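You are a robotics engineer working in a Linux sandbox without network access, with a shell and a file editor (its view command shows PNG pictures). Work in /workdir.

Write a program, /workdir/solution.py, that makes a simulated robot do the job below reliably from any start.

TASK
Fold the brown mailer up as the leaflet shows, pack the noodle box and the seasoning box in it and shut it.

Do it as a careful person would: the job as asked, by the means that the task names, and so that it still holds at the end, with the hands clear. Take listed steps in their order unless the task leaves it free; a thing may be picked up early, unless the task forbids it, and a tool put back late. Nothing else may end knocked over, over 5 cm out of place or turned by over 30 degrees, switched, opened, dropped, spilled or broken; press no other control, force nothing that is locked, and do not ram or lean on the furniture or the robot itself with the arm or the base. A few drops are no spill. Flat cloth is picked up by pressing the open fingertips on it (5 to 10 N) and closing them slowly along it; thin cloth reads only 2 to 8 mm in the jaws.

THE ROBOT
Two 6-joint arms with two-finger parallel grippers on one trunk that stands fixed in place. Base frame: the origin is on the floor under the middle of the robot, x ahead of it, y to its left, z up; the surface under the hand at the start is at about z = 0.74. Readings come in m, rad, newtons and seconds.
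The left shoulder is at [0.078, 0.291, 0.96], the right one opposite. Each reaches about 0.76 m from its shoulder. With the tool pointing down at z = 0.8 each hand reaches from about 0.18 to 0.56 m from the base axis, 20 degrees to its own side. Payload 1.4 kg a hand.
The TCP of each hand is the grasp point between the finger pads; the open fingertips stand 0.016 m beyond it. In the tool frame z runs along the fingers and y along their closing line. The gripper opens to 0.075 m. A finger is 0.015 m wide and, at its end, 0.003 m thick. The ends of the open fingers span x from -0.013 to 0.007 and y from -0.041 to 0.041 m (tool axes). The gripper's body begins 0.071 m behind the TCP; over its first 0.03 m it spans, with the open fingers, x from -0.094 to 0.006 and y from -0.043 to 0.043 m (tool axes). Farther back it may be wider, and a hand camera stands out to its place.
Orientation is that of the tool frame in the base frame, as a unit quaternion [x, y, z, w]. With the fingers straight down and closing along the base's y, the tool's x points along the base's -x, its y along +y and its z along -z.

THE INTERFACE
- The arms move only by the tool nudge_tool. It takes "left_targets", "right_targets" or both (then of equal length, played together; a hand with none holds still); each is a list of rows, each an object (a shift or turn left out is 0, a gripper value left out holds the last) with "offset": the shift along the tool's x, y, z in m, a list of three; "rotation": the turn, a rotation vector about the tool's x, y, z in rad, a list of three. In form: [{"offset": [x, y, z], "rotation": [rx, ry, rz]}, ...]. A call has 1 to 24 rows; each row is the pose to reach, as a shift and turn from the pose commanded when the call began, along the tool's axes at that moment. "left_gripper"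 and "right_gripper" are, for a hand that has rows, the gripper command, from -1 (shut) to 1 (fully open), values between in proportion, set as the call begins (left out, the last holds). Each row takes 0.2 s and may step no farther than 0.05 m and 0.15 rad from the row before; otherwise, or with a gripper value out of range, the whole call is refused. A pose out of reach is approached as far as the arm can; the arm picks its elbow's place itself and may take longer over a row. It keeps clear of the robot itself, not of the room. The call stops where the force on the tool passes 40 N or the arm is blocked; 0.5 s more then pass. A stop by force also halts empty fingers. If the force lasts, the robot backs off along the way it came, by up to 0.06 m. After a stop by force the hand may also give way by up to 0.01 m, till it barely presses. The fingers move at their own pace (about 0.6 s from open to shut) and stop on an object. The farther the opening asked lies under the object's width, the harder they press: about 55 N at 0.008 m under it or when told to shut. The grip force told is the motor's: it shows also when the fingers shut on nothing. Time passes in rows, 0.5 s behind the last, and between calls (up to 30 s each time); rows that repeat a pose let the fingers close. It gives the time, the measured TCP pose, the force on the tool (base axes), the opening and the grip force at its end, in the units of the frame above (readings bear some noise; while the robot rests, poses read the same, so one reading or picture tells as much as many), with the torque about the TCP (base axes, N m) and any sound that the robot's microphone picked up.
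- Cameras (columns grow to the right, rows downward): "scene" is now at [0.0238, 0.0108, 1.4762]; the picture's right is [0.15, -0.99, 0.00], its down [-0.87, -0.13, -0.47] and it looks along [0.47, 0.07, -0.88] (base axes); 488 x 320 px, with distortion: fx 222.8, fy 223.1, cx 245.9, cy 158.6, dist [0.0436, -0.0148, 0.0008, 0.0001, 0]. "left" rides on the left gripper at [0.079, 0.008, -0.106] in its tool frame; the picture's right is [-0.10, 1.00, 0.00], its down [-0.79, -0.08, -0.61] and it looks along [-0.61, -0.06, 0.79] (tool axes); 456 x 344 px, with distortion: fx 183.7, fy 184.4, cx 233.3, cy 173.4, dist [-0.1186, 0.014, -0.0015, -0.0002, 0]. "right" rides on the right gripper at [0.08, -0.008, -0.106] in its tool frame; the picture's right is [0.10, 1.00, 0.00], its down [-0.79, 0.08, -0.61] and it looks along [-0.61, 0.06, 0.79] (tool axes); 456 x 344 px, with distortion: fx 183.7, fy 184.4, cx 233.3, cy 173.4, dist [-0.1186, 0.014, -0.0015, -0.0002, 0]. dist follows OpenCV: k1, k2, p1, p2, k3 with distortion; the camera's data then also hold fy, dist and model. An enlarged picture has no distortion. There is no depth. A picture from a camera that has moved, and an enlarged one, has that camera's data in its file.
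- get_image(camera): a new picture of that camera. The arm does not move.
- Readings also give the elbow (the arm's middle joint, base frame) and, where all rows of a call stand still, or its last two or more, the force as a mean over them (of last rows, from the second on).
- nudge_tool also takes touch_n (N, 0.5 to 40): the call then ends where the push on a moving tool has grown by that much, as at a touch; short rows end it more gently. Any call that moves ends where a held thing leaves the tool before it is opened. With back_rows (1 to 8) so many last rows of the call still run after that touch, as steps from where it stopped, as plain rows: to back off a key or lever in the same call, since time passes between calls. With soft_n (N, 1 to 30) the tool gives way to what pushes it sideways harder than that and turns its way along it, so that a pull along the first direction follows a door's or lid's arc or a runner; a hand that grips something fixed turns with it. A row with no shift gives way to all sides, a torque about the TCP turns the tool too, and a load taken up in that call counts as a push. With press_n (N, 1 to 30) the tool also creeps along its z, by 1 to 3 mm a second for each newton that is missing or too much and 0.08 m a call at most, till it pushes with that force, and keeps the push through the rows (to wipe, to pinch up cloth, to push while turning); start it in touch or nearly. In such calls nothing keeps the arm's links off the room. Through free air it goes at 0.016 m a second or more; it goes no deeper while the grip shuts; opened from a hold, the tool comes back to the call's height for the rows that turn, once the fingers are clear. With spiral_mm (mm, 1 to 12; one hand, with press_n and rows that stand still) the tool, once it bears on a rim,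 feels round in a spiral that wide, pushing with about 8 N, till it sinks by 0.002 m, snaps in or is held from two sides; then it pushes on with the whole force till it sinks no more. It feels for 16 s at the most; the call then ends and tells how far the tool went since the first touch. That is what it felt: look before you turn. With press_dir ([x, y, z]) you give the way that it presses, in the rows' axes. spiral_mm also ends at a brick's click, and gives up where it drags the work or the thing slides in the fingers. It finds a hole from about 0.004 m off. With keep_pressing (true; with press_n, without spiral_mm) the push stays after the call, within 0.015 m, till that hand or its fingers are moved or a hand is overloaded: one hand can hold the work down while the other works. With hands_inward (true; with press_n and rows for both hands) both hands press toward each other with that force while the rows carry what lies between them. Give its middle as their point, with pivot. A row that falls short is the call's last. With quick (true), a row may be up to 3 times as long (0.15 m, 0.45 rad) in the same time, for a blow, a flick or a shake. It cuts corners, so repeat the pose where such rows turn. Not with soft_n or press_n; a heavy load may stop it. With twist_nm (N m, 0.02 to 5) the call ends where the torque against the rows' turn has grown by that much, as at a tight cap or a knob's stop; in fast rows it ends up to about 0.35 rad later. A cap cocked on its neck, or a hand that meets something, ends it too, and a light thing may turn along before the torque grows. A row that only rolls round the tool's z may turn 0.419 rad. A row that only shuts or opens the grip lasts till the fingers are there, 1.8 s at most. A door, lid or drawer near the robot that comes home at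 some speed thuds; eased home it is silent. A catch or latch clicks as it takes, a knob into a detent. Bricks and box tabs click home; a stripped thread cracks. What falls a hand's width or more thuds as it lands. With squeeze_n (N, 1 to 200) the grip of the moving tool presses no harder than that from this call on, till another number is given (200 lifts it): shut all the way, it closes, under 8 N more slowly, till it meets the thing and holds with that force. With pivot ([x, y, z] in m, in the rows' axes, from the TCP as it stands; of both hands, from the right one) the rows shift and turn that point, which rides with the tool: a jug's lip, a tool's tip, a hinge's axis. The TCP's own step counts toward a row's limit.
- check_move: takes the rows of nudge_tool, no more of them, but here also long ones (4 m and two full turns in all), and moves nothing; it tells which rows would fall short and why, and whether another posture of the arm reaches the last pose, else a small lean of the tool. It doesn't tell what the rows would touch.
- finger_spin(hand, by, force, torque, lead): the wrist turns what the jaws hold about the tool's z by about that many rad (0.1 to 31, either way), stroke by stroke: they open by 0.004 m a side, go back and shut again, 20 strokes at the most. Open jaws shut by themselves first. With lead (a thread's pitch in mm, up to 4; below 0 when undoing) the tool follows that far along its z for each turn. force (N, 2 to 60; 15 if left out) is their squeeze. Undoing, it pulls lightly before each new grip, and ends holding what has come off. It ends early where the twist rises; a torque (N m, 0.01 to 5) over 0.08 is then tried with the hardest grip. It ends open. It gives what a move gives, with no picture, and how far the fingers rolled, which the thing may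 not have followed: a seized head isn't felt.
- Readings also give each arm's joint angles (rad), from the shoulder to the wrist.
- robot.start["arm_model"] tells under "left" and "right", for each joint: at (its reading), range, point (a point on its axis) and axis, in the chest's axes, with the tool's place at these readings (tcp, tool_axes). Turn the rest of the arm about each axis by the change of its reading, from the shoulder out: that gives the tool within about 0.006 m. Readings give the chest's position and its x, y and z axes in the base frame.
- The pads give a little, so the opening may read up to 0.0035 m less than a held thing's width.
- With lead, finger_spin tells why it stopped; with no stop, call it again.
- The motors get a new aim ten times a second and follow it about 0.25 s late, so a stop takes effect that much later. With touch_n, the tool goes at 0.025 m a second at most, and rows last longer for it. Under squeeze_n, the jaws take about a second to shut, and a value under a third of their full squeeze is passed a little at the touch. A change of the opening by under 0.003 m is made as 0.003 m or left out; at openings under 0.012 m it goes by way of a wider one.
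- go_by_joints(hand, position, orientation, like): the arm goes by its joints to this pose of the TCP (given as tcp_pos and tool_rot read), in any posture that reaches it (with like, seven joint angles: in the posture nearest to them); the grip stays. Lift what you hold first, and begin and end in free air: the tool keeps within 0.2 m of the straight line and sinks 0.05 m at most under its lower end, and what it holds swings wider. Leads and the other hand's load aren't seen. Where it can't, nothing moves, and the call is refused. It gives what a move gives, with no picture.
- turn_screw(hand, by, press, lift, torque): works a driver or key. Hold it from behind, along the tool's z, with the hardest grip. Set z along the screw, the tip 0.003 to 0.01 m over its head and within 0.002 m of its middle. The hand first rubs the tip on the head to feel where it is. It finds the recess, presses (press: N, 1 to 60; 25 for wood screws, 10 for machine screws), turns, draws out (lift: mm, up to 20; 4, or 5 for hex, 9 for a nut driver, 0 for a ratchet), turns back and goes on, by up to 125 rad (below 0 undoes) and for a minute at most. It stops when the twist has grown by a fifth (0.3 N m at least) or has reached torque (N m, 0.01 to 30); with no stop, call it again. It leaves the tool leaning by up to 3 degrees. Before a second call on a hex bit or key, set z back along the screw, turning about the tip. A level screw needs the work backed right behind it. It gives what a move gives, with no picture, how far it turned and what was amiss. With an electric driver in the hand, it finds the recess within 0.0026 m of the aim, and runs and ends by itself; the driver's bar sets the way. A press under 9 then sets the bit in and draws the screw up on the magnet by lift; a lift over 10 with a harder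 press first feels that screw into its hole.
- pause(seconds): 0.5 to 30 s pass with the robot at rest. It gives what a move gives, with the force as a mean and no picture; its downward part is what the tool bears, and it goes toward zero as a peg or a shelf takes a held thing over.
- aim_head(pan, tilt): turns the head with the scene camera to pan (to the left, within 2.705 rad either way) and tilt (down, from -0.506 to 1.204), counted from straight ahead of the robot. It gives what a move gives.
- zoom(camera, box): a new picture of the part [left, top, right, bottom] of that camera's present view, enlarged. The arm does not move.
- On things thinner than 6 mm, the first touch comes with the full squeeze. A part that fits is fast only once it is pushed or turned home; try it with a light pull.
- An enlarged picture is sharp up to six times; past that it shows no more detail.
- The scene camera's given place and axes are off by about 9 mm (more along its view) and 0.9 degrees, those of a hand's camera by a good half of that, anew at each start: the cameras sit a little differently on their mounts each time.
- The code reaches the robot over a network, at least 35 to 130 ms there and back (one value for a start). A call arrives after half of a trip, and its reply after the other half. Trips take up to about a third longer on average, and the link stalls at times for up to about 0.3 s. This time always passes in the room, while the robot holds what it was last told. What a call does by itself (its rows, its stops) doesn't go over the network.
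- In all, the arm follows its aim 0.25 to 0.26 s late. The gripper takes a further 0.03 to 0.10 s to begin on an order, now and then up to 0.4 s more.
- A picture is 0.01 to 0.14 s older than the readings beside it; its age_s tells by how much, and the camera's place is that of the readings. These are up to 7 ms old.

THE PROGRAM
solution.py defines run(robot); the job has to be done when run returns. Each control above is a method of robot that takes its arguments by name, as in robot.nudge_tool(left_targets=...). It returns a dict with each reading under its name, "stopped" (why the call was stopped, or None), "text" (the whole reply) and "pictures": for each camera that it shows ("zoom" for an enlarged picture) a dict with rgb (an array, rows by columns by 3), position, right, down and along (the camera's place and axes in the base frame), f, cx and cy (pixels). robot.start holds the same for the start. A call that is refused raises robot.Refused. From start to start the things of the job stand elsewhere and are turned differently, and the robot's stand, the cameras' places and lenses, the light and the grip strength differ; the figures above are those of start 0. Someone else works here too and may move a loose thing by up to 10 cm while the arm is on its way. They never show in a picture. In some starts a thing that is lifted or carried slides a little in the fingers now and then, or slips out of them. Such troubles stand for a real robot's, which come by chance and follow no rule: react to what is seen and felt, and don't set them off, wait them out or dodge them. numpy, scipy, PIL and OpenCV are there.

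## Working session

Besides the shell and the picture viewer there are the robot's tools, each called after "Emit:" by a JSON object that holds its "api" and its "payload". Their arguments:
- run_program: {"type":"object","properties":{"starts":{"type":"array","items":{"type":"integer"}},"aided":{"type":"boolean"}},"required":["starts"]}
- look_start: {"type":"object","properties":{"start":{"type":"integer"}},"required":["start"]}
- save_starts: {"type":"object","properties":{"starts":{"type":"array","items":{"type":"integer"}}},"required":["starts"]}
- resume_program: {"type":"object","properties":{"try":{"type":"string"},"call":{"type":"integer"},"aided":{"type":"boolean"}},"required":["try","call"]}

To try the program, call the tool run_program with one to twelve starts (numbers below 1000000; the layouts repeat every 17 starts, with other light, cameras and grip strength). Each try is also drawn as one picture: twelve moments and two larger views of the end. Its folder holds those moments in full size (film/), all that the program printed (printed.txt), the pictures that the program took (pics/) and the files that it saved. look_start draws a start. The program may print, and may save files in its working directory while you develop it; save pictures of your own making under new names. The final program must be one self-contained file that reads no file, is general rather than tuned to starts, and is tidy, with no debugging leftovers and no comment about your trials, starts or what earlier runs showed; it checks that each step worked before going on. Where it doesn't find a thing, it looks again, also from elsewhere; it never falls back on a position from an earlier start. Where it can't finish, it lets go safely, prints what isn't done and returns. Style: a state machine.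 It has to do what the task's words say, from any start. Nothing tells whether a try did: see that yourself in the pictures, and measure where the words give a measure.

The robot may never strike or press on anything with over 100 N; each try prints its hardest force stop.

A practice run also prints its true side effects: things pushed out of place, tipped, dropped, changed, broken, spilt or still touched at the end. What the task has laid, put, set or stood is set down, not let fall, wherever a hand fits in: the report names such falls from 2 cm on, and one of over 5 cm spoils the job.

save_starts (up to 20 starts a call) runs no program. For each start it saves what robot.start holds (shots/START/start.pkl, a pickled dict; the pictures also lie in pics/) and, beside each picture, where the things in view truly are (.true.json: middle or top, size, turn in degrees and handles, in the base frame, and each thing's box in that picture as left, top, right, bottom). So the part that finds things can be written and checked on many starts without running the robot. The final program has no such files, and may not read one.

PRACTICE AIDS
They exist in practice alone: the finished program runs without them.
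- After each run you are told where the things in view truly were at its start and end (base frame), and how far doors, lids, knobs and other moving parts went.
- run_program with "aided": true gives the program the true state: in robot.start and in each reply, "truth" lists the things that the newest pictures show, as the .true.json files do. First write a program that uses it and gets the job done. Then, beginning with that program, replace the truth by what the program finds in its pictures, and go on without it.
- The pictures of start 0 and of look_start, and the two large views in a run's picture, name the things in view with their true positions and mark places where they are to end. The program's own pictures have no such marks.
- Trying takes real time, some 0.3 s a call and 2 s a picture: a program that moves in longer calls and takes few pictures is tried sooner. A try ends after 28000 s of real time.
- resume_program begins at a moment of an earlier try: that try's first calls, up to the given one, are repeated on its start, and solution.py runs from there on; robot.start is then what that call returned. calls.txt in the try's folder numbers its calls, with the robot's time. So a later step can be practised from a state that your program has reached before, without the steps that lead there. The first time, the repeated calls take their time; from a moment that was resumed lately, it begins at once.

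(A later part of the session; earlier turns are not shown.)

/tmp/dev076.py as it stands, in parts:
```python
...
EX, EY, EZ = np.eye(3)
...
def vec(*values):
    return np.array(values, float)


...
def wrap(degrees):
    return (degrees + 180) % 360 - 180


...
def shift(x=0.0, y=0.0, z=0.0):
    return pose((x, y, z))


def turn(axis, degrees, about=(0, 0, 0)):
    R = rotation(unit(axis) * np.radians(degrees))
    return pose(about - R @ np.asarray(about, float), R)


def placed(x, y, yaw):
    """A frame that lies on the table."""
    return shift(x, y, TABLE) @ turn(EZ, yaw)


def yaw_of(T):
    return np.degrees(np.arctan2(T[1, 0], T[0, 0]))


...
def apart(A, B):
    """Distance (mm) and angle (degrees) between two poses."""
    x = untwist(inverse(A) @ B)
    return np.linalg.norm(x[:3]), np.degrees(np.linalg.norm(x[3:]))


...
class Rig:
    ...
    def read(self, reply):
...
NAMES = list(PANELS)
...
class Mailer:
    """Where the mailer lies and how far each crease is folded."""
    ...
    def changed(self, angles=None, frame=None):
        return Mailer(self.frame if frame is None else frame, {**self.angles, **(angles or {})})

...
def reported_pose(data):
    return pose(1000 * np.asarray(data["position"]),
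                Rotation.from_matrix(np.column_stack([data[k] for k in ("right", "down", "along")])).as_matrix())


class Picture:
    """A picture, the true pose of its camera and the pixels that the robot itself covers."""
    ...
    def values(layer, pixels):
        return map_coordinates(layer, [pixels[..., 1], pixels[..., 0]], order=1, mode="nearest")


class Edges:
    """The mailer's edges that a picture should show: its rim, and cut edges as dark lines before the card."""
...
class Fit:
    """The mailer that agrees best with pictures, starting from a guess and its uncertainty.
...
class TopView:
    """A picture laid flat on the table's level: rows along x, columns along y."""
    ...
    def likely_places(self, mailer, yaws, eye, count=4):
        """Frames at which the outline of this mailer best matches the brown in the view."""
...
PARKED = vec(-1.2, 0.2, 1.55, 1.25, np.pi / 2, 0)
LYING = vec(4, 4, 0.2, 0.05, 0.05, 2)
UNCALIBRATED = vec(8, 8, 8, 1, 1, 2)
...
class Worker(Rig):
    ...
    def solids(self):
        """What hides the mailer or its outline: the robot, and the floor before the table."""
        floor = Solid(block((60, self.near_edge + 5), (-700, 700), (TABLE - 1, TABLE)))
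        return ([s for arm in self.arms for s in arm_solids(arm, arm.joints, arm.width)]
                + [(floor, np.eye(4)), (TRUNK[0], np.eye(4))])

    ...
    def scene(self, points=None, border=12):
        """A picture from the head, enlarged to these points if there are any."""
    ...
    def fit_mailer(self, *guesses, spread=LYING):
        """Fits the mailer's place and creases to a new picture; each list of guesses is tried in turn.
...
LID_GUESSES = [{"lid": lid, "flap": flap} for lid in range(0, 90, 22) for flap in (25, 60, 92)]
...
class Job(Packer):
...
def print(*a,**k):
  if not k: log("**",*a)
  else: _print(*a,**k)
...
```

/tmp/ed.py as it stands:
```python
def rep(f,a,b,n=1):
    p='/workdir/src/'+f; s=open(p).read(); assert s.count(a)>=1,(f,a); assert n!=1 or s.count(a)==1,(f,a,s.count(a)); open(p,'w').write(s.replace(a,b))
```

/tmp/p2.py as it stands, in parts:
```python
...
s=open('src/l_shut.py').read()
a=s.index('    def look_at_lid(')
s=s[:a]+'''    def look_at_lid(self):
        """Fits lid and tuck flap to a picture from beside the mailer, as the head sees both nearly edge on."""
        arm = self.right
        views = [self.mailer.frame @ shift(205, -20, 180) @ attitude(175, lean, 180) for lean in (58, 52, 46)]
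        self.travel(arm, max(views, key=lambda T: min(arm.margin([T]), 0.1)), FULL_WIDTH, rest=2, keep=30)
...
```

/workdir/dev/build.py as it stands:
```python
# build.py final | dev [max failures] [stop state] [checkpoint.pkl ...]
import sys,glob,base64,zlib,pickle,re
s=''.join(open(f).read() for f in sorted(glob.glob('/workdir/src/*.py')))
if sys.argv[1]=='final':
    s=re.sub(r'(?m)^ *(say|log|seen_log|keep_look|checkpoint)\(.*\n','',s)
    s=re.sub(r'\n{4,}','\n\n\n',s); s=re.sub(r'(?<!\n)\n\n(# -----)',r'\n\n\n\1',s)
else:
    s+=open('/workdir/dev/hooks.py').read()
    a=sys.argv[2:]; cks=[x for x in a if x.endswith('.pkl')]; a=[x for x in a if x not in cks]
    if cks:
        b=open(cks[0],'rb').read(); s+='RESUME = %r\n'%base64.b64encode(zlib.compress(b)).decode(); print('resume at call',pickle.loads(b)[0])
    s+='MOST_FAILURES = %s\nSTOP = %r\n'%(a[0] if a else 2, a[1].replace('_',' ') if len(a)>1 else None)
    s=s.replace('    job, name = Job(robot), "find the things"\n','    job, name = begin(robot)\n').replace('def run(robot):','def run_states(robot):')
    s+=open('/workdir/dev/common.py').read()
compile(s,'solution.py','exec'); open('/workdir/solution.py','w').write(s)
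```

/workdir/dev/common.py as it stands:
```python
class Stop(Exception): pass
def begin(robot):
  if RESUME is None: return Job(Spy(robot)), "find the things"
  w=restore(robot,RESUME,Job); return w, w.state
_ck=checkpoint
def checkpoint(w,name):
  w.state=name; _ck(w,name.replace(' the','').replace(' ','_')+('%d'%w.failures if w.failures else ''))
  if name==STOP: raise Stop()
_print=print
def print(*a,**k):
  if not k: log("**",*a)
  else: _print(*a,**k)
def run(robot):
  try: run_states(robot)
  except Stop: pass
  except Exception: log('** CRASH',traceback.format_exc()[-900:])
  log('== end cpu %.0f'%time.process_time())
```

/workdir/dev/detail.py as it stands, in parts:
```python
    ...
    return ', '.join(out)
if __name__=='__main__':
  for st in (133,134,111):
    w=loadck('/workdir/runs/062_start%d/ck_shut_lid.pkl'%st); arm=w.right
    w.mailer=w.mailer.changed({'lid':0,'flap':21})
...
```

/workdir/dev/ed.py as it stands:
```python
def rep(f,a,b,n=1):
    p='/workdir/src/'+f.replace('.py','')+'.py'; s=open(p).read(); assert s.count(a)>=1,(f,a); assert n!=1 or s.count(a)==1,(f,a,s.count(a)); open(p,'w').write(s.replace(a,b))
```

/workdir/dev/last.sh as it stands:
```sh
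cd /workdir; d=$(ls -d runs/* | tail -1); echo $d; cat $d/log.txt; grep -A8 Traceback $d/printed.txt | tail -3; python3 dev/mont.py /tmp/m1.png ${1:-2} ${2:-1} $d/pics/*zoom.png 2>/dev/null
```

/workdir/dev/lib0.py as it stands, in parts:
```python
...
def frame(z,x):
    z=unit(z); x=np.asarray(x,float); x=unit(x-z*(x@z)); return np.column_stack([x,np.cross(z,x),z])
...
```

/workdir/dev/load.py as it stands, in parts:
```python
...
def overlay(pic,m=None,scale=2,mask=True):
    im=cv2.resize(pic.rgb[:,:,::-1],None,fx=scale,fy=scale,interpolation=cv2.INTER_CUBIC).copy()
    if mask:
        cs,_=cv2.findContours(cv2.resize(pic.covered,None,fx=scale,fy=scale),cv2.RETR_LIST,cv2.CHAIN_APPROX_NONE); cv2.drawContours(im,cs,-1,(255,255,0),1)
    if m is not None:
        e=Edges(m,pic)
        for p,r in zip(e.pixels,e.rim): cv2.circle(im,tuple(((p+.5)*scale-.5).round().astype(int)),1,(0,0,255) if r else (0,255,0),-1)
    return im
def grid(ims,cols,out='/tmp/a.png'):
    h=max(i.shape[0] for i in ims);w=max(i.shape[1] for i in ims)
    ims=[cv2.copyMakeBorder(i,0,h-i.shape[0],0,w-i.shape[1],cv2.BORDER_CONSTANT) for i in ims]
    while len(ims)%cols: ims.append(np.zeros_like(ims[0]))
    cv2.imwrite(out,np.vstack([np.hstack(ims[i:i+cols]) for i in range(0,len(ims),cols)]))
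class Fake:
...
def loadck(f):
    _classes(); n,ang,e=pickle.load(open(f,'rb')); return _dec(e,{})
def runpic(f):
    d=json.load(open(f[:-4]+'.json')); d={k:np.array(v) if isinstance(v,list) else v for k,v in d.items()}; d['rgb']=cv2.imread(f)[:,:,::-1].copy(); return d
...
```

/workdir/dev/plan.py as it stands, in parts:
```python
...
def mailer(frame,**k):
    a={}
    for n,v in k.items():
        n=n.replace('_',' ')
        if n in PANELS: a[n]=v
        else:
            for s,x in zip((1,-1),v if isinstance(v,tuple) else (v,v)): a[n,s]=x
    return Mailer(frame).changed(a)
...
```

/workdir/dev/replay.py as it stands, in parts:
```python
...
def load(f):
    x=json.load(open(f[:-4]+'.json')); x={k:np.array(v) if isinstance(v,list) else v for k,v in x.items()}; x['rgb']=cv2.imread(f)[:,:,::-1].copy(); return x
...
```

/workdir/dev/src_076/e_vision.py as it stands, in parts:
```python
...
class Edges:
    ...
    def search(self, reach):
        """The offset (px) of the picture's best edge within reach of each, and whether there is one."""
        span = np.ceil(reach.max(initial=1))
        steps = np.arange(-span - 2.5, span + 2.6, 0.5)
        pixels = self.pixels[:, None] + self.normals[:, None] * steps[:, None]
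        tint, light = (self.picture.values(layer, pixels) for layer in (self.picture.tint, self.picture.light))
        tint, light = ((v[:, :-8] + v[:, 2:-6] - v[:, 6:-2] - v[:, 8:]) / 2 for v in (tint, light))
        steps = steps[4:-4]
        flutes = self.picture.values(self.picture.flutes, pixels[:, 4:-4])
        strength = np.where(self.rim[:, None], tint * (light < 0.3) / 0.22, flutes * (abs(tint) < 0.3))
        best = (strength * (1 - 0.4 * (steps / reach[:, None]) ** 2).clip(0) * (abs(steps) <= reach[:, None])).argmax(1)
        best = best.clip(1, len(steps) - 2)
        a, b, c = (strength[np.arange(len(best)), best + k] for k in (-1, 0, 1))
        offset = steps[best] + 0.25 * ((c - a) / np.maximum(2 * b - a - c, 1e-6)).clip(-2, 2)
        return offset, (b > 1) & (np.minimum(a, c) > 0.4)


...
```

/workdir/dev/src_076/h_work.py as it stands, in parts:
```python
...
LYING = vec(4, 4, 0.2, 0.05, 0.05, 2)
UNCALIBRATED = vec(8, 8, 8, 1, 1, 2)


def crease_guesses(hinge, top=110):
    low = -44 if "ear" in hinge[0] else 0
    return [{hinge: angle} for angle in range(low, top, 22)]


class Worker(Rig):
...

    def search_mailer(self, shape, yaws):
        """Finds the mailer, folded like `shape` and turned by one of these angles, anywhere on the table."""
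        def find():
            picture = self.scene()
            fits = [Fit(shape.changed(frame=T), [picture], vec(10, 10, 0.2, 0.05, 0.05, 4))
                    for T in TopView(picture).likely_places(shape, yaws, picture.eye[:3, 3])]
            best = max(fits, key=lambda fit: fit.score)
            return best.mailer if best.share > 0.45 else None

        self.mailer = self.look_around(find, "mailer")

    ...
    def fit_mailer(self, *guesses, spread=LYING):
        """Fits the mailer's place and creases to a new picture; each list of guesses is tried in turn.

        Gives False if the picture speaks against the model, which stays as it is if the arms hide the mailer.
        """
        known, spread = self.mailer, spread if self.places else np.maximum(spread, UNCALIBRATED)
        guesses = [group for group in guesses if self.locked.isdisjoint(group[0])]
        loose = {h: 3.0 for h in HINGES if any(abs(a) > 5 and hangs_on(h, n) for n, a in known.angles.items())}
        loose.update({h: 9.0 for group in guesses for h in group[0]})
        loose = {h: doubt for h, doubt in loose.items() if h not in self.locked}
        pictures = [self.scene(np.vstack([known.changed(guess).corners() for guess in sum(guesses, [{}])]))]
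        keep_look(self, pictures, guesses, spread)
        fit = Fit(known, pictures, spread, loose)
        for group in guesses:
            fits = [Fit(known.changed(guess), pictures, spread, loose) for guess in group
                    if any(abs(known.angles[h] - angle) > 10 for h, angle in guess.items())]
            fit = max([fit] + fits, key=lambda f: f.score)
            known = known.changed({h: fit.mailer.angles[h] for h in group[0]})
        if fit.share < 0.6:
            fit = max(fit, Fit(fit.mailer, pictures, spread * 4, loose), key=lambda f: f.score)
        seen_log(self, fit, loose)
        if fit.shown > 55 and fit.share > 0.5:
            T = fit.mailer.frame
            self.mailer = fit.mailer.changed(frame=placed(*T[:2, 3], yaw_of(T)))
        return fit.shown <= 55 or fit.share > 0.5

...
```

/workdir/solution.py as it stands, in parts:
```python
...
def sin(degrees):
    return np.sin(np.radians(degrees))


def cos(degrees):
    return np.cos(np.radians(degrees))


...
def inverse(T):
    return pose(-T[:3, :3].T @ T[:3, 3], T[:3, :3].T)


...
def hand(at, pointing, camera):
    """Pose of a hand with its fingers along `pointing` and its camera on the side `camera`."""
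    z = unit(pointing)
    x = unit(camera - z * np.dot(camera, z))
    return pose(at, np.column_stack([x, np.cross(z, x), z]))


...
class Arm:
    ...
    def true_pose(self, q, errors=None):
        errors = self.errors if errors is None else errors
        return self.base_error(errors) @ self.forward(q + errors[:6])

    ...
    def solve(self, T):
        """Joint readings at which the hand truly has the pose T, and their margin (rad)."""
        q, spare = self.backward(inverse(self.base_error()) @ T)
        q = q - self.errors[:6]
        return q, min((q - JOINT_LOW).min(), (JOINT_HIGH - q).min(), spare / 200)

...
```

```bash
cd /workdir; SOL=/tmp/dev076.py timeout 550 python3 dev/replay.py 076_256 calibrate_the_arms 2>&1 | cut -c1-150 | grep -v "^drag\|^lag" | head -30; rm -rf /tmp/rp256; cp -r /tmp/rp /tmp/rp256; ls runs/076_start256/pics | head -24 | tr '\n' ' '
```

```text
== checkpoint find_things call 0 t 0 
** Trouble in 'find the things': the mailer is not to be seen
== checkpoint find_things1 call 12 t 0 
** Trouble in 'find the things': the mailer is not to be seen
== checkpoint find_things2 call 19 t 0 
** Trouble in 'find the things': the mailer is not to be seen
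== checkpoint find_things3 call 26 t 0 
== checkpoint calibrate_cameras call 37 t 0 
   look#38 0.95 n266  
calibrated 11 table 290.0 -745.0 635.0 795.0
== checkpoint make_room call 65 t 0 
   look#66 0.95 n266  
box by hand [-4.8 -3.9] -0.007945245915053079
== checkpoint slide_blank call 80 t 0 
   look#81 0.95 n265  
   look#84 0.91 n161  
   look#95 0.95 n220  
   look#98 0.96 n168  
   look#100 0.95 n146  
   look#112 0.95 n194  
   look#114 0.95 n156  
   look#116 0.92 n137  
   look#128 0.94 n187  
== checkpoint calibrate_arms call 128 t 0 
== end cpu 13

000_left.json 000_left.png 000_right.json 000_right.png 000_scene.json 000_scene.png 008_scene.json 008_scene.png 010_scene.json 010_scene.png 012_scene.json 012_scene.png 015_scene.json 015_scene.png 017_scene.json 017_scene.png 019_scene.json 019_scene.png 022_scene.json 022_scene.png 024_scene.json 024_scene.png 026_scene.json 026_scene.png 
```

```bash
cd /workdir; cat > /tmp/v.py <<'E'
exec(open('/workdir/dev/load.py').read())
def looks(d):
    f=open(d+'/looks.pkl','rb'); o={}
    while True:
        try: x=pickle.load(f); o[x[0]]=x
        except EOFError: return o
def pic_of(P):
    p=Picture(P,P['eye']); p.covered=P['covered']; return p
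E
python3 - <<'E'
exec(open('/tmp/v.py').read())
L=looks('/tmp/rp264'); ims=[]
for n in (227,269,295,318):
    x=L[n]; p=pic_of(x[1][0]); ims.append(overlay(p,Mailer(x[2]).changed(x[3]),1.5 if 0 else 1))
ims=[cv2.resize(i,(732,int(732*i.shape[0]/i.shape[1]))) for i in ims]
for n in ('008','029'):
    f=glob.glob('/workdir/runs/076_start256/pics/%s_*.png'%n) or glob.glob('/workdir/runs/076_start256/pics/030_*.png'); ims.append(cv2.resize(cv2.imread(f[0]),(732,480)))
grid(ims,2,'/tmp/m1.png')
E
```

```text
(no output)
```

View /tmp/m1.png

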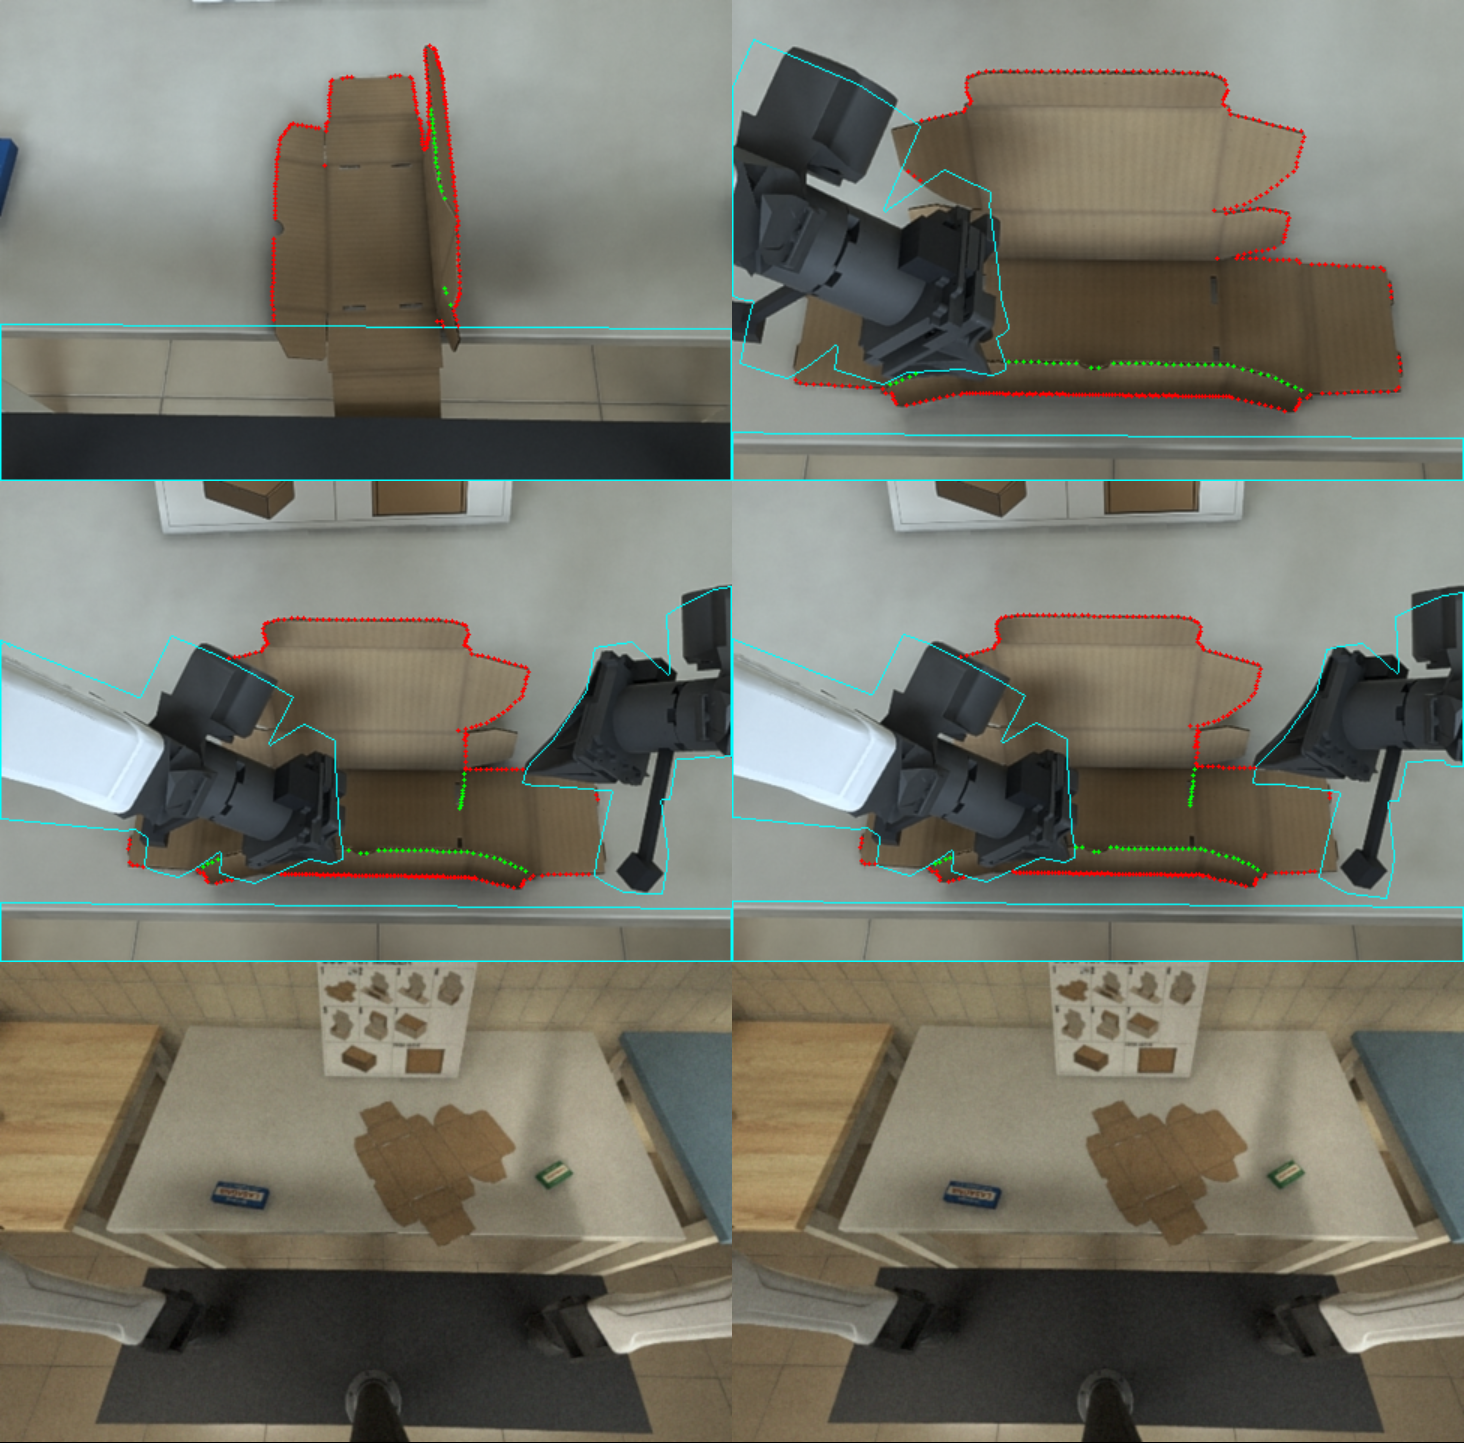

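```bash
cd /workdir; cat >> /tmp/v.py <<'E'
def rimsteps(m,p):
    e=Edges(m,p); steps=np.arange(-5.5,5.6,.5); px=e.pixels[:,None]+e.normals[:,None]*steps[:,None]
    t,l=(p.values(x,px) for x in (p.tint,p.light)); t,l=((v[:, :-8] + v[:, 2:-6] - v[:, 6:-2] - v[:, 8:]) / 2 for v in (t,l))
    k=t.argmax(1); i=np.arange(len(k)); return e,t[i,k],l[i,k]
E
python3 - <<'E'
exec(open('/tmp/v.py').read())
for d,ns in (('/tmp/rp264',(40,227,269)),('/tmp/rp256',(38,))):
    L=looks(d)
    for n in ns:
        n=min(L,key=lambda k:abs(k-n)); x=L[n]; p=pic_of(x[1][0]); m=Mailer(x[2]).changed(x[3]); m=Fit(m,[p],UNCALIBRATED).mailer
        e,t,l=rimsteps(m,p); print(d,n,'noise',round(float(np.std(p.tint-cv2.GaussianBlur(p.tint,(0,0),3))),3))
        print('  ',' '.join('%s:%.2f/%.2f'%(str(NAMES[o]).replace("'",'').replace(' ',''),np.median(t[(e.owner==o)&e.rim]),np.median(l[(e.owner==o)&e.rim])) for o in range(len(NAMES)) if ((e.owner==o)&e.rim).sum()>4))
# the search on 256
w=Job(Fake(256))
for n in ('008','015','029'):
    f=(glob.glob('/workdir/runs/076_start256/pics/%s_scene.png'%n) or [None])[0]
    if not f: continue
    d=runpic(f); w.left.joints=w.right.joints=PARKED; p=Picture(d,reported_pose(d),w.solids()); v=TopView(p); sh=Mailer(np.eye(4))
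    fits=[Fit(sh.changed(frame=T),[p],vec(10,10,.2,.05,.05,4)) for T in v.likely_places(sh,range(0,360,5),p.eye[:3,3])]
    print(n,[(f.mailer.frame[:2,3].round(),round(yaw_of(f.mailer.frame)),round(f.share,2),f.score) for f in fits])
E
```

```text
/tmp/rp264 44 noise 0.037
   front:0.26/-0.29 lid:0.23/-0.32 flap:0.28/-0.35 (frontear,1):0.26/-0.28 (backear,1):0.25/-0.22 (outer,1):0.23/-0.15 (inner,1):0.27/-0.33 (wing,1):0.26/-0.27 (frontear,-1):0.27/-0.34 (backear,-1):0.28/-0.34 (outer,-1):0.24/-0.28 (inner,-1):0.27/-0.33 (wing,-1):0.28/-0.33
/tmp/rp264 227 noise 0.02
   front:0.26/-0.11 back:0.18/-0.00 lid:0.33/-0.44 flap:0.33/-0.55 (backear,1):0.24/-0.20 (wing,1):0.17/-0.03 (frontear,-1):0.25/-0.27 (backear,-1):0.20/-0.02 (outer,-1):0.20/-0.24 (inner,-1):0.27/-0.37 (wing,-1):0.32/-0.55
/tmp/rp264 269 noise 0.022
   base:0.34/-0.42 front:0.35/-0.42 lid:0.18/-0.19 flap:0.22/-0.44 (frontear,1):0.36/-0.53 (backear,1):0.18/-0.18 (outer,1):0.26/-0.19 (inner,1):0.26/-0.33 (wing,1):0.19/-0.14 (frontear,-1):0.34/-0.53 (inner,-1):0.27/-0.30 (wing,-1):0.28/-0.60
/tmp/rp256 38 noise 0.022
   front:0.27/-0.29 lid:0.27/-0.36 flap:0.30/-0.37 (frontear,1):0.27/-0.28 (backear,1):0.27/-0.29 (outer,1):0.27/-0.22 (inner,1):0.27/-0.31 (wing,1):0.28/-0.27 (frontear,-1):0.28/-0.35 (backear,-1):0.29/-0.37 (outer,-1):0.25/-0.31 (inner,-1):0.28/-0.37 (wing,-1):0.30/-0.37
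008 [(array([ 518., -120.]), -156, 0.35, np.float64(9.0)), (array([ 512., -206.]), -43, 0.14, np.float64(-88.0)), (array([ 614., -208.]), 74, 0.13, np.float64(-103.0)), (array([ 477., -146.]), -145, 0.2, np.float64(-59.0))]
015 [(array([ 515., -121.]), -155, 0.31, np.float64(-12.0)), (array([ 513., -208.]), -43, 0.14, np.float64(-86.5)), (array([ 474., -148.]), -144, 0.19, np.float64(-70.5)), (array([ 618., -210.]), 72, 0.13, np.float64(-107.0))]
029 [(array([ 519., -118.]), -156, 0.44, np.float64(45.0)), (array([ 512., -207.]), -43, 0.14, np.float64(-86.5)), (array([ 473., -150.]), -144, 0.18, np.float64(-72.0)), (array([ 615., -217.]), 72, 0.15, np.float64(-96.0))]
```

```bash
cd /workdir; cat > /tmp/c.py <<'E'
exec(open('/tmp/v.py').read())
from multiprocessing import Pool
def one(d):
    try: L=looks(d)
    except Exception as e: return None
    x=L[min(L)]; p=pic_of(x[1][0]); m=Fit(Mailer(x[2]).changed(x[3]),[p],UNCALIBRATED).mailer
    e,t,l=rimsteps(m,p); a=p.values(p.tint,e.pixels-5*e.normals)-p.values(p.tint,e.pixels+5*e.normals)
    o='%s flat %.2f p10 %.2f plateau %.2f noise %.3f'%(d[-12:],np.median(t[e.rim]),np.percentile(t[e.rim],10),np.median(a[e.rim]),1.48*np.median(abs(p.tint-cv2.GaussianBlur(p.tint,(0,0),3))))
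    up=[x for x in L.values() if x[3]['front']>80 and x[3]['back']>80 and abs(wrap(yaw_of(x[2])+90))<15 and x[3][('back ear',1)]<0]
    if up:
        x=up[0]; p=pic_of(x[1][0]); m=Fit(Mailer(x[2]).changed(x[3]),[p],LYING*2,{'back':3,'flap':3}).mailer; e,t,l=rimsteps(m,p)
        k=e.rim&np.isin(e.owner,[NAMES.index(n) for n in ('lid',('wing',1),('wing',-1),('back ear',1),('back ear',-1))])
        o+=' upright %.2f p15 %.2f light p85 %.2f'%(np.median(t[k]),np.percentile(t[k],15),np.percentile(l[k],85))
    return o
with Pool(8) as P:
    for o in P.map(one,sorted(glob.glob('/workdir/runs/06[23]_start*'))+['/tmp/rp264','/tmp/rp256']):
        if o: print(o)
E
nproc; python3 /tmp/c.py
```

```text
2
062_start103 flat 0.29 p10 0.26 plateau 0.38 noise 0.006 upright 0.29 p15 0.27 light p85 -0.42
062_start106 flat 0.29 p10 0.27 plateau 0.39 noise 0.006 upright 0.24 p15 0.21 light p85 -0.24
062_start111 flat 0.30 p10 0.27 plateau 0.39 noise 0.008 upright 0.27 p15 0.24 light p85 -0.07
062_start112 flat 0.27 p10 0.25 plateau 0.37 noise 0.006 upright 0.23 p15 0.15 light p85 -0.13
062_start118 flat 0.28 p10 0.26 plateau 0.40 noise 0.004 upright 0.18 p15 0.11 light p85 -0.03
062_start121 flat 0.29 p10 0.26 plateau 0.39 noise 0.004 upright 0.26 p15 0.22 light p85 -0.24
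062_start122 flat 0.27 p10 0.25 plateau 0.37 noise 0.009
062_start124 flat 0.29 p10 0.25 plateau 0.39 noise 0.011 upright 0.27 p15 0.23 light p85 -0.16
062_start130 flat 0.29 p10 0.26 plateau 0.38 noise 0.013 upright 0.27 p15 0.23 light p85 -0.15
062_start131 flat 0.30 p10 0.26 plateau 0.39 noise 0.009 upright 0.23 p15 0.02 light p85 0.03
062_start133 flat 0.28 p10 0.25 plateau 0.39 noise 0.008 upright 0.28 p15 0.25 light p85 -0.24
062_start134 flat 0.30 p10 0.27 plateau 0.40 noise 0.004 upright 0.29 p15 0.27 light p85 -0.37
063_start136 flat 0.29 p10 0.27 plateau 0.39 noise 0.005 upright 0.26 p15 0.23 light p85 0.30
063_start137 flat 0.27 p10 0.25 plateau 0.37 noise 0.006 upright 0.22 p15 0.08 light p85 -0.07
063_start138 flat 0.30 p10 0.27 plateau 0.40 noise 0.004 upright 0.30 p15 0.25 light p85 -0.11
063_start139 flat 0.29 p10 0.27 plateau 0.39 noise 0.008 upright 0.28 p15 0.25 light p85 -0.27
063_start141 flat 0.30 p10 0.27 plateau 0.38 noise 0.005 upright 0.30 p15 0.25 light p85 -0.35
063_start142 flat 0.29 p10 0.26 plateau 0.39 noise 0.007 upright 0.24 p15 0.21 light p85 0.01
063_start143 flat 0.30 p10 0.28 plateau 0.39 noise 0.004 upright 0.29 p15 0.25 light p85 -0.35
063_start144 flat 0.29 p10 0.26 plateau 0.39 noise 0.005 upright 0.28 p15 0.24 light p85 -0.35
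063_start148 flat 0.31 p10 0.27 plateau 0.39 noise 0.004 upright 0.25 p15 0.19 light p85 0.05
063_start149 flat 0.29 p10 0.26 plateau 0.39 noise 0.011 upright 0.22 p15 0.13 light p85 -0.05
063_start150 flat 0.28 p10 0.25 plateau 0.37 noise 0.011 upright 0.23 p15 0.20 light p85 -0.05
063_start151 flat 0.28 p10 0.26 plateau 0.39 noise 0.006 upright 0.28 p15 0.25 light p85 -0.31
/tmp/rp264 flat 0.27 p10 0.24 plateau 0.38 noise 0.004 upright 0.18 p15 0.13 light p85 0.09
/tmp/rp256 flat 0.28 p10 0.25 plateau 0.39 noise 0.011
```

```bash
cd /workdir; cat > dev/thr.py <<'E'
# thr.py VARIANT : refits the saved looks (with guesses) of aided runs; results in /tmp/thr_VARIANT.pkl
import sys
exec(open('/tmp/v.py').read())
V=sys.argv[1]
src=open('/workdir/src/e_vision.py').read()
if V[0]=='0': src=src.replace('/ 0.22','/ '+V)
exec(src)
def seen_log(w,f,loose): w.fit=f
def keep_look(*a): pass
def refit(x):
    n,P,frame,angles,guesses,spread,truth,tm=x
    w=object.__new__(Worker); w.mailer=Mailer(frame).changed(angles); w.places=[1]; w.locked={h for h,a in angles.items() if a==90.0}
    p=pic_of(P[0]); w.scene=lambda *a:p
    if guesses=='side':
        f=max((Fit(w.mailer.changed(g),[p],vec(4,4,3,.7,.7,1.5),{"lid":9.0,"flap":12.0}) for g in LID_GUESSES),key=lambda f:f.score); return f,['lid']
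    w.fit_mailer(*guesses,spread=spread); return w.fit,[h for g in guesses for h in g[0]]
if __name__=='__main__':
    out={}
    for d in sorted(glob.glob('/workdir/runs/063_start*'))+['/workdir/runs/062_start%d'%s for s in (106,112,118,131,133,111)]:
        for n,x in looks(d).items():
            if len(x[4]) and x[7]:
                f,H=refit(x); T=f.mailer.frame
                out[d[-12:],n]=(f.share,f.shown,T[:2,3]-1000*np.array(x[7]['centre'][:2]),wrap(yaw_of(T)-x[7]['yaw']),{h:(f.mailer.angles[h],x[6].get(h)) for h in H})
    pickle.dump(out,open('/tmp/thr_%s.pkl'%V,'wb')); print(V,len(out))
E
export OMP_NUM_THREADS=1 OPENBLAS_NUM_THREADS=1; time (timeout 570 python3 dev/thr.py 0.22 & timeout 570 python3 dev/thr.py 0.13; wait)
```

```text
0.22 592
0.13 592
real	8m9.410s
user	15m56.218s
sys	0m2.390s
```

```bash
cd /workdir; cat > dev/thr2.py <<'E'
import sys,pickle,numpy as np
R={v:pickle.load(open('/tmp/thr_%s.pkl'%v,'rb')) for v in sys.argv[1:]}
for v,o in R.items():
    sh=np.array([x[0] for x in o.values()]); err=np.array([abs(a-b) for x in o.values() for a,b in x[4].values() if b is not None])
    print(v,'share p1 %.2f p5 %.2f p25 %.2f med %.2f'%tuple(np.percentile(sh,[1,5,25,50])),'err med %.1f p90 %.1f >6:%d >12:%d >25:%d of %d'%(np.median(err),np.percentile(err,90),(err>6).sum(),(err>12).sum(),(err>25).sum(),len(err)))
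a=list(R.values())
for k in a[0]:
    for h in a[0][k][4]:
        t=a[0][k][4][h][1]; e=[o[k][4][h][0] for o in a]
        if t is not None and max(e)-min(e)>7: print(k,h,'true %.0f'%t,['%.0f (%.2f)'%(x,o[k][0]) for x,o in zip(e,a)])
E
python3 dev/thr2.py 0.22 0.13 | head -70
```

```text
0.22 share p1 0.68 p5 0.75 p25 0.86 med 0.92 err med 0.7 p90 6.7 >6:134 >12:39 >25:26 of 1278
0.13 share p1 0.73 p5 0.84 p25 0.95 med 0.97 err med 0.7 p90 6.1 >6:129 >12:33 >25:19 of 1278
('063_start137', 270) ('front ear', 1) true -26 ['-32 (0.86)', '-50 (0.97)']
('063_start141', 206) ('back ear', 1) true -18 ['-12 (0.94)', '-22 (0.98)']
('063_start143', 220) ('back ear', 1) true -16 ['-12 (0.89)', '-22 (0.97)']
('063_start148', 252) ('back ear', 1) true -14 ['-10 (0.93)', '-22 (0.97)']
('063_start148', 252) ('back ear', -1) true -14 ['-14 (0.93)', '-22 (0.97)']
('063_start149', 221) ('back ear', 1) true -14 ['-22 (0.90)', '-13 (0.97)']
('062_start106', 258) ('front ear', 1) true -13 ['-10 (0.87)', '-32 (0.91)']
('062_start106', 691) lid true 91 ['33 (0.81)', '51 (0.79)']
('062_start106', 722) lid true 91 ['32 (0.83)', '55 (0.81)']
('062_start106', 723) lid true 91 ['56 (0.78)', '32 (0.81)']
('062_start112', 231) ('back ear', 1) true -17 ['-10 (0.90)', '-22 (0.97)']
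('062_start112', 651) lid true 91 ['86 (0.99)', '97 (0.99)']
('062_start118', 275) ('back ear', 1) true -17 ['97 (0.75)', '-18 (0.93)']
('062_start118', 288) ('back ear', 1) true -17 ['67 (0.76)', '-17 (0.89)']
('062_start118', 302) ('back ear', 1) true -17 ['67 (0.75)', '-17 (0.89)']
('062_start118', 317) ('back ear', 1) true -17 ['97 (0.71)', '-18 (0.89)']
('062_start118', 331) ('back ear', 1) true -17 ['70 (0.75)', '-18 (0.86)']
('062_start118', 351) ('back ear', 1) true -17 ['66 (0.77)', '-19 (0.92)']
('062_start118', 354) ('back ear', 1) true -17 ['66 (0.71)', '-19 (0.95)']
('062_start118', 361) ('back ear', 1) true -17 ['66 (0.80)', '-19 (0.93)']
('062_start118', 374) ('back ear', 1) true -17 ['97 (0.70)', '-17 (0.88)']
('062_start131', 349) ('front ear', 1) true -13 ['-32 (0.88)', '-10 (0.95)']
('062_start133', 563) lid true -0 ['0 (0.88)', '-11 (0.89)']
('062_start133', 563) flap true 21 ['21 (0.88)', '48 (0.89)']
('062_start133', 565) lid true -0 ['0 (0.88)', '-11 (0.87)']
('062_start133', 565) flap true 21 ['21 (0.88)', '48 (0.87)']
('062_start133', 574) lid true -0 ['-11 (0.86)', '0 (0.89)']
('062_start133', 574) flap true 21 ['48 (0.86)', '21 (0.89)']
('062_start133', 583) lid true -0 ['0 (0.88)', '-11 (0.90)']
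('062_start133', 583) flap true 21 ['21 (0.88)', '48 (0.90)']
```

```bash
cd /workdir; export OMP_NUM_THREADS=1 OPENBLAS_NUM_THREADS=1; (timeout 570 python3 dev/thr.py 0.10 & timeout 570 python3 dev/thr.py 0.16; wait); python3 dev/thr2.py 0.22 0.16 0.13 0.10 | head -4; python3 - <<'E'
import pickle
R=[pickle.load(open('/tmp/thr_%s.pkl'%v,'rb')) for v in ('0.22','0.16','0.13','0.10')]
for k in R[0]:
    for h,(a,t) in R[0][k][4].items():
        e=[o[k][4][h][0] for o in R]
        if t is not None and not (k[0][:3]=='062' and h in('lid','flap')) and max(abs(x-t) for x in e[1:])>11: print(k,h,'true %.0f'%t,[round(x) for x in e])
E
```

```text
0.10 592
0.16 592
0.22 share p1 0.68 p5 0.75 p25 0.86 med 0.92 err med 0.7 p90 6.7 >6:134 >12:39 >25:26 of 1278
0.16 share p1 0.73 p5 0.84 p25 0.94 med 0.96 err med 0.7 p90 6.1 >6:129 >12:33 >25:19 of 1278
0.13 share p1 0.73 p5 0.84 p25 0.95 med 0.97 err med 0.7 p90 6.1 >6:129 >12:33 >25:19 of 1278
0.10 share p1 0.74 p5 0.85 p25 0.95 med 0.97 err med 0.7 p90 5.9 >6:127 >12:32 >25:19 of 1278
('063_start137', 162) flap true 23 [-4, 25, -5, 25]
('063_start137', 243) ('back ear', 1) true -21 [-10, -22, -10, -22]
('063_start137', 243) ('back ear', -1) true -21 [-12, -22, -10, -22]
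('063_start137', 270) ('front ear', 1) true -26 [-32, -32, -50, -32]
('063_start143', 397) ('top', 1) true 79 [90, 90, 90, 90]
('063_start148', 280) ('front ear', 1) true -13 [-32, -32, -32, -32]
('062_start106', 258) ('front ear', 1) true -13 [-10, -32, -32, -32]
('062_start112', 406) ('top', 1) true 78 [90, 90, 90, 90]
('062_start112', 406) ('inner', 1) true 101 [90, 90, 90, 90]
('062_start118', 317) ('back ear', 1) true -17 [97, 97, -18, -18]
('062_start118', 494) ('top', 1) true 78 [90, 90, 90, 90]
('062_start118', 555) ('top', -1) true 78 [90, 90, 90, 90]
('062_start131', 349) ('front ear', 1) true -13 [-32, -32, -10, -32]
('062_start131', 505) ('top', 1) true 70 [90, 90, 90, 90]
('062_start131', 505) ('inner', 1) true 109 [90, 90, 90, 90]
('062_start131', 518) ('top', 1) true 70 [88, 88, 88, 88]
('062_start131', 518) ('inner', 1) true 108 [90, 90, 90, 90]
('062_start131', 519) ('top', 1) true 70 [86, 86, 86, 86]
('062_start131', 519) ('inner', 1) true 108 [90, 90, 90, 90]
('062_start131', 520) ('top', 1) true 70 [84, 84, 84, 84]
('062_start131', 520) ('inner', 1) true 108 [90, 90, 90, 90]
('062_start131', 538) ('top', 1) true 70 [82, 82, 82, 82]
('062_start131', 538) ('inner', 1) true 107 [90, 90, 90, 90]
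('062_start131', 584) ('top', -1) true 79 [90, 90, 90, 90]
('062_start133', 375) ('top', 1) true 78 [90, 90, 90, 90]
('062_start133', 435) ('top', -1) true 78 [90, 90, 90, 90]
('062_start111', 405) ('top', 1) true 79 [90, 90, 90, 90]
```

```bash
cd /workdir; python3 - <<'E'
exec(open('/workdir/dev/ed.py').read())
rep('e_vision', "tint * (light < 0.3) / 0.22", "tint * (light < 0.3) / 0.12")
rep('h_work', """            picture = self.scene()
            fits = [Fit(shape.changed(frame=T), [picture], vec(10, 10, 0.2, 0.05, 0.05, 4))
                    for T in TopView(picture).likely_places(shape, yaws, picture.eye[:3, 3])]
            best = max(fits, key=lambda fit: fit.score)
            return best.mailer if best.share > 0.45 else None
""", """            picture = self.scene()
            fits = [Fit(shape.changed(frame=T), [picture], self.doubt(ROUGHLY))
                    for T in TopView(picture).likely_places(shape, yaws, picture.eye[:3, 3])]
            best = max(fits, key=lambda fit: fit.score)
            log("search", [(round(f.share, 2), f.mailer.frame[:3, 3].round(), round(yaw_of(f.mailer.frame))) for f in fits])
            return laid_down(best.mailer) if best.share > 0.45 else None
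""")
rep('h_work', """    def search_mailer(self, shape, yaws):""", """    def doubt(self, spread):
        \"\"\"This uncertainty of the mailer's place, widened while the head's camera is not calibrated.\"\"\"
        return spread if self.places else np.maximum(spread, UNCALIBRATED)

    def search_mailer(self, shape, yaws):""")
rep('h_work', "known, spread = self.mailer, spread if self.places else np.maximum(spread, UNCALIBRATED)", "known, spread = self.mailer, self.doubt(spread)")
rep('h_work', """            T = fit.mailer.frame
            self.mailer = fit.mailer.changed(frame=placed(*T[:2, 3], yaw_of(T)))
""", """            self.mailer = laid_down(fit.mailer)
""")
rep('h_work', """UNCALIBRATED = vec(8, 8, 8, 1, 1, 2)
""", """ROUGHLY = vec(10, 10, 0.2, 0.05, 0.05, 4)
UNCALIBRATED = vec(8, 8, 8, 1, 1, 2)
""")
rep('h_work', """def crease_guesses(hinge, top=110):""", """def laid_down(mailer):
    return mailer.changed(frame=placed(*mailer.frame[:2, 3], yaw_of(mailer.frame)))


def crease_guesses(hinge, top=110):""")
E
cat > /tmp/s.py <<'E'
exec(open('/tmp/v.py').read())
def log(*a): pass
for r in sorted(glob.glob('/workdir/runs/0[67][36]_start2*')):
    f=sorted(glob.glob(r+'/pics/*_scene.png'))[1]; d=runpic(f)
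    w=Job(Fake(0)); w.left.joints=w.right.joints=PARKED; p=Picture(d,reported_pose(d),w.solids()); v=TopView(p); sh=Mailer(np.eye(4))
    Ts=v.likely_places(sh,range(0,360,5),p.eye[:3,3]); o=[]
    for sp in (ROUGHLY,np.maximum(ROUGHLY,UNCALIBRATED)):
        fits=sorted([Fit(sh.changed(frame=T),[p],sp) for T in Ts],key=lambda f:-f.score); T=fits[0].mailer.frame
        o.append('%.2f/%.2f %s %d'%(fits[0].share,max(f.share for f in fits[1:]),T[:3,3].round().astype(int),yaw_of(T)))
    w.scene=lambda *a:p; w.mailer=laid_down(fits[0].mailer); z=runpic(sorted(glob.glob(r+'/pics/*_zoom.png'))[0])
    print(r[-12:],int(r[-3:])%17,' | '.join(o), 'again %.2f'%Fit(w.mailer,[p],UNCALIBRATED).share)
E
python3 /tmp/s.py
```

```text
066_start204 0 0.92/0.19 [403 -28 740] -25 | 0.95/0.19 [398 -28 750] -25 again 0.95
066_start205 1 0.96/0.95 [ 483 -100  740] -153 | 0.96/0.96 [ 484 -100  738] -153 again 0.96
066_start206 2 0.95/0.95 [441  72 740] -50 | 0.96/0.96 [439  70 745] -50 again 0.96
066_start207 3 0.83/0.75 [337 -89 740] -33 | 0.95/0.95 [343 -88 728] -33 again 0.95
066_start208 4 0.96/0.21 [568 183 740] 150 | 0.97/0.22 [568 183 742] 150 again 0.97
066_start209 5 0.97/0.96 [456 201 740] -29 | 0.97/0.97 [455 201 741] -29 again 0.97
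066_start211 7 0.95/0.95 [427 234 740] -56 | 0.95/0.95 [432 236 733] -56 again 0.95
066_start213 9 0.95/0.94 [466  97 740] -149 | 0.95/0.94 [468  97 737] -149 again 0.94
066_start214 10 0.97/0.97 [335  53 740] -79 | 0.97/0.97 [336  53 738] -79 again 0.97
066_start215 11 0.94/0.94 [358  -4 740] -139 | 0.95/0.95 [356  -4 743] -139 again 0.95
066_start218 14 0.94/0.20 [419 224 740] 56 | 0.94/0.21 [424 226 732] 56 again 0.94
066_start220 16 0.83/0.17 [ 433 -155  740] 29 | 0.83/0.17 [ 439 -155  732] 29 again 0.83
073_start238 0 0.95/0.95 [416 -43 740] -27 | 0.95/0.95 [416 -43 740] -27 again 0.95
073_start240 2 0.92/0.91 [475  57 740] -50 | 0.96/0.96 [470  56 748] -50 again 0.96
073_start241 3 0.97/0.96 [334 -86 740] -33 | 0.98/0.97 [340 -87 731] -33 again 0.97
073_start242 4 0.96/0.20 [551 192 740] 151 | 0.97/0.20 [549 191 744] 151 again 0.97
073_start244 6 0.98/0.96 [469  25 740] -34 | 0.97/0.97 [474  25 732] -34 again 0.97
073_start246 8 0.67/0.63 [478 -41 740] 179 | 0.94/0.93 [466 -40 757] 178 again 0.94
073_start247 9 0.97/0.95 [457  93 740] -149 | 0.98/0.98 [452  93 750] -149 again 0.98
073_start248 10 0.85/0.84 [321  49 740] -77 | 0.97/0.97 [326  50 727] -78 again 0.97
073_start250 12 0.92/0.92 [473 233 740] -131 | 0.95/0.95 [466 231 752] -131 again 0.96
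073_start251 13 0.96/0.96 [448 -55 740] -26 | 0.97/0.96 [448 -54 739] -27 again 0.96
073_start253 15 0.98/0.98 [417  40 740] -131 | 0.97/0.97 [417  40 739] -131 again 0.97
073_start254 16 0.91/0.17 [ 436 -130  740] 30 | 0.92/0.19 [ 440 -131  732] 30 again 0.92
076_start256 1 0.46/0.40 [ 503 -123  740] -154 | 0.95/0.94 [ 491 -117  769] -154 again 0.95
076_start257 2 0.87/0.85 [461  73 740] -50 | 0.96/0.96 [454  70 753] -50 again 0.96
076_start258 3 0.96/0.96 [339 -83 740] -33 | 0.97/0.96 [338 -83 743] -33 again 0.96
076_start259 4 0.97/0.18 [536 203 740] 150 | 0.97/0.17 [538 204 736] 150 again 0.97
076_start260 5 0.82/0.82 [448 216 740] -31 | 0.97/0.97 [443 213 748] -30 again 0.97
076_start262 7 0.94/0.93 [428 223 740] -57 | 0.93/0.93 [432 226 733] -57 again 0.93
076_start263 8 0.93/0.93 [478 -11 740] 178 | 0.94/0.94 [475 -11 748] 178 again 0.94
076_start264 9 0.94/0.94 [464  79 740] -151 | 0.97/0.97 [469  79 731] -151 again 0.97
076_start265 10 0.98/0.98 [340  55 740] -78 | 0.98/0.98 [340  55 739] -78 again 0.98
076_start266 11 0.97/0.97 [346  10 740] -138 | 0.97/0.97 [346  10 741] -138 again 0.97
076_start267 12 0.95/0.94 [481 232 740] -131 | 0.96/0.96 [488 235 728] -131 again 0.96
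076_start269 14 0.95/0.95 [416 223 740] 56 | 0.95/0.94 [418 224 736] 56 again 0.95
```

```bash
cd /workdir; export OMP_NUM_THREADS=1 OPENBLAS_NUM_THREADS=1; python3 dev/build.py dev 4; cp solution.py /tmp/devnew.py; cp dev/final_076.py solution.py
for r in 073_246 076_264 073_248 073_241; do for v in 076 new; do SOL=/tmp/dev$v.py timeout 200 python3 dev/replay.py $r lift_the_edges 2>&1 | grep -E "calibrated|DIVERGED|Trouble|CRASH" | tr '\n' ' '; cp /tmp/rp/ck_lift_edges.pkl /tmp/ck/${r}_$v.pkl 2>/dev/null; echo; done; done
python3 - <<'E'
exec(open('/tmp/v.py').read())
for r in ('073_246','076_264','073_248','073_241'):
    try: a,b=(loadck('/tmp/ck/%s_%s.pkl'%(r,v)) for v in ('076','new'))
    except Exception as e: print(r,e); continue
    o=[]
    for A,B in zip(a.arms,b.arms):
        for at,lean in (((400,0,745),0),((330,0,780),45),((450,100*A.side,800),50)):
            T=hand(vec(*at),vec(0,-A.side*sin(lean),-cos(lean)),vec(1,0,0)); q=A.solve(T)[0]
            o.append((inverse(a.mailer.frame)@A.true_pose(q)-inverse(b.mailer.frame)@B.true_pose(q))[:3,3])
    print(r,'largest change of fingertip in mailer frame (mm)',abs(np.array(o)).max(0), [len(x.sightings) for x in (a,b)])
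E
```

```text
calibrated 12 table 275.0 -745.0 640.0 795.0 calibrated 19 table 275.0 -745.0 640.0 790.0 
calibrated 12 table 275.0 -745.0 640.0 795.0 calibrated 19 table 275.0 -745.0 640.0 790.0 
calibrated 13 table 280.0 -690.0 690.0 765.0 calibrated 18 table 280.0 -690.0 690.0 765.0 
calibrated 13 table 280.0 -690.0 690.0 765.0 calibrated 19 table 280.0 -690.0 690.0 765.0 
calibrated 13 table 230.0 -590.0 745.0 675.0 calibrated 19 table 230.0 -585.0 745.0 675.0 
calibrated 13 table 230.0 -590.0 745.0 675.0 calibrated 19 table 230.0 -585.0 745.0 675.0 
calibrated 13 table 215.0 -685.0 690.0 690.0 ** Trouble in 'make room': the noodle box is no longer where it was calibrated 19 table 215.0 -685.0 690.0 685.0 
calibrated 13 table 215.0 -685.0 690.0 690.0 ** Trouble in 'make room': the noodle box is no longer where it was calibrated 19 table 215.0 -685.0 690.0 685.0 
073_246 largest change of fingertip in mailer frame (mm) [0.28 0.09 0.05] [31, 31]
076_264 largest change of fingertip in mailer frame (mm) [0.21 0.16 0.2 ] [31, 32]
073_248 largest change of fingertip in mailer frame (mm) [0.04 0.02 0.02] [32, 32]
073_241 largest change of fingertip in mailer frame (mm) [0.04 0.03 0.02] [32, 32]
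```

```bash
cd /workdir; export OMP_NUM_THREADS=1 OPENBLAS_NUM_THREADS=1; cat > /tmp/m.py <<'E'
exec(open('/tmp/v.py').read())
import sys
exec(open('/workdir/src/e_vision.py').read().replace('/ 0.12','/ '+sys.argv[1]))
def seen_log(w,f,loose): w.fit=f
def keep_look(*a): pass
rng=np.random.default_rng(1); res=[]
for d in sorted(glob.glob('/workdir/runs/063_start*'))[::2]:
    L=[x for x in looks(d).values() if not len(x[4]) and x[7]]
    for x in L[::3]:
        n,P,frame,angles,guesses,spread,truth,tm=x; p=pic_of(P[0])
        a=rng.uniform(0,360); r=rng.uniform(25,100); F=shift(r*cos(a),r*sin(a),0)@frame@turn(EZ,rng.uniform(-15,15))
        w=object.__new__(Worker); w.mailer=Mailer(F).changed(angles); w.places=[1]; w.locked={h for h,a in angles.items() if a==90.0}; w.scene=lambda *a:p
        ok=w.fit_mailer(); off=np.linalg.norm((w.mailer.frame-frame)[:2,3]); moved=(vec(*apart(F,w.mailer.frame))>(8,3)).any()
        res.append('lost' if not ok else 'found' if off<10 else 'hidden' if w.fit.shown<=55 else 'wrong-but-moved' if moved else 'FOOLED')
import collections; print(sys.argv[1],collections.Counter(res))
E
python3 /tmp/m.py 0.22 & python3 /tmp/m.py 0.12; wait
```

```text
0.12 Counter({'found': 55, 'lost': 44, 'hidden': 5, 'wrong-but-moved': 1})
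0.22 Counter({'found': 54, 'lost': 47, 'hidden': 4})
```

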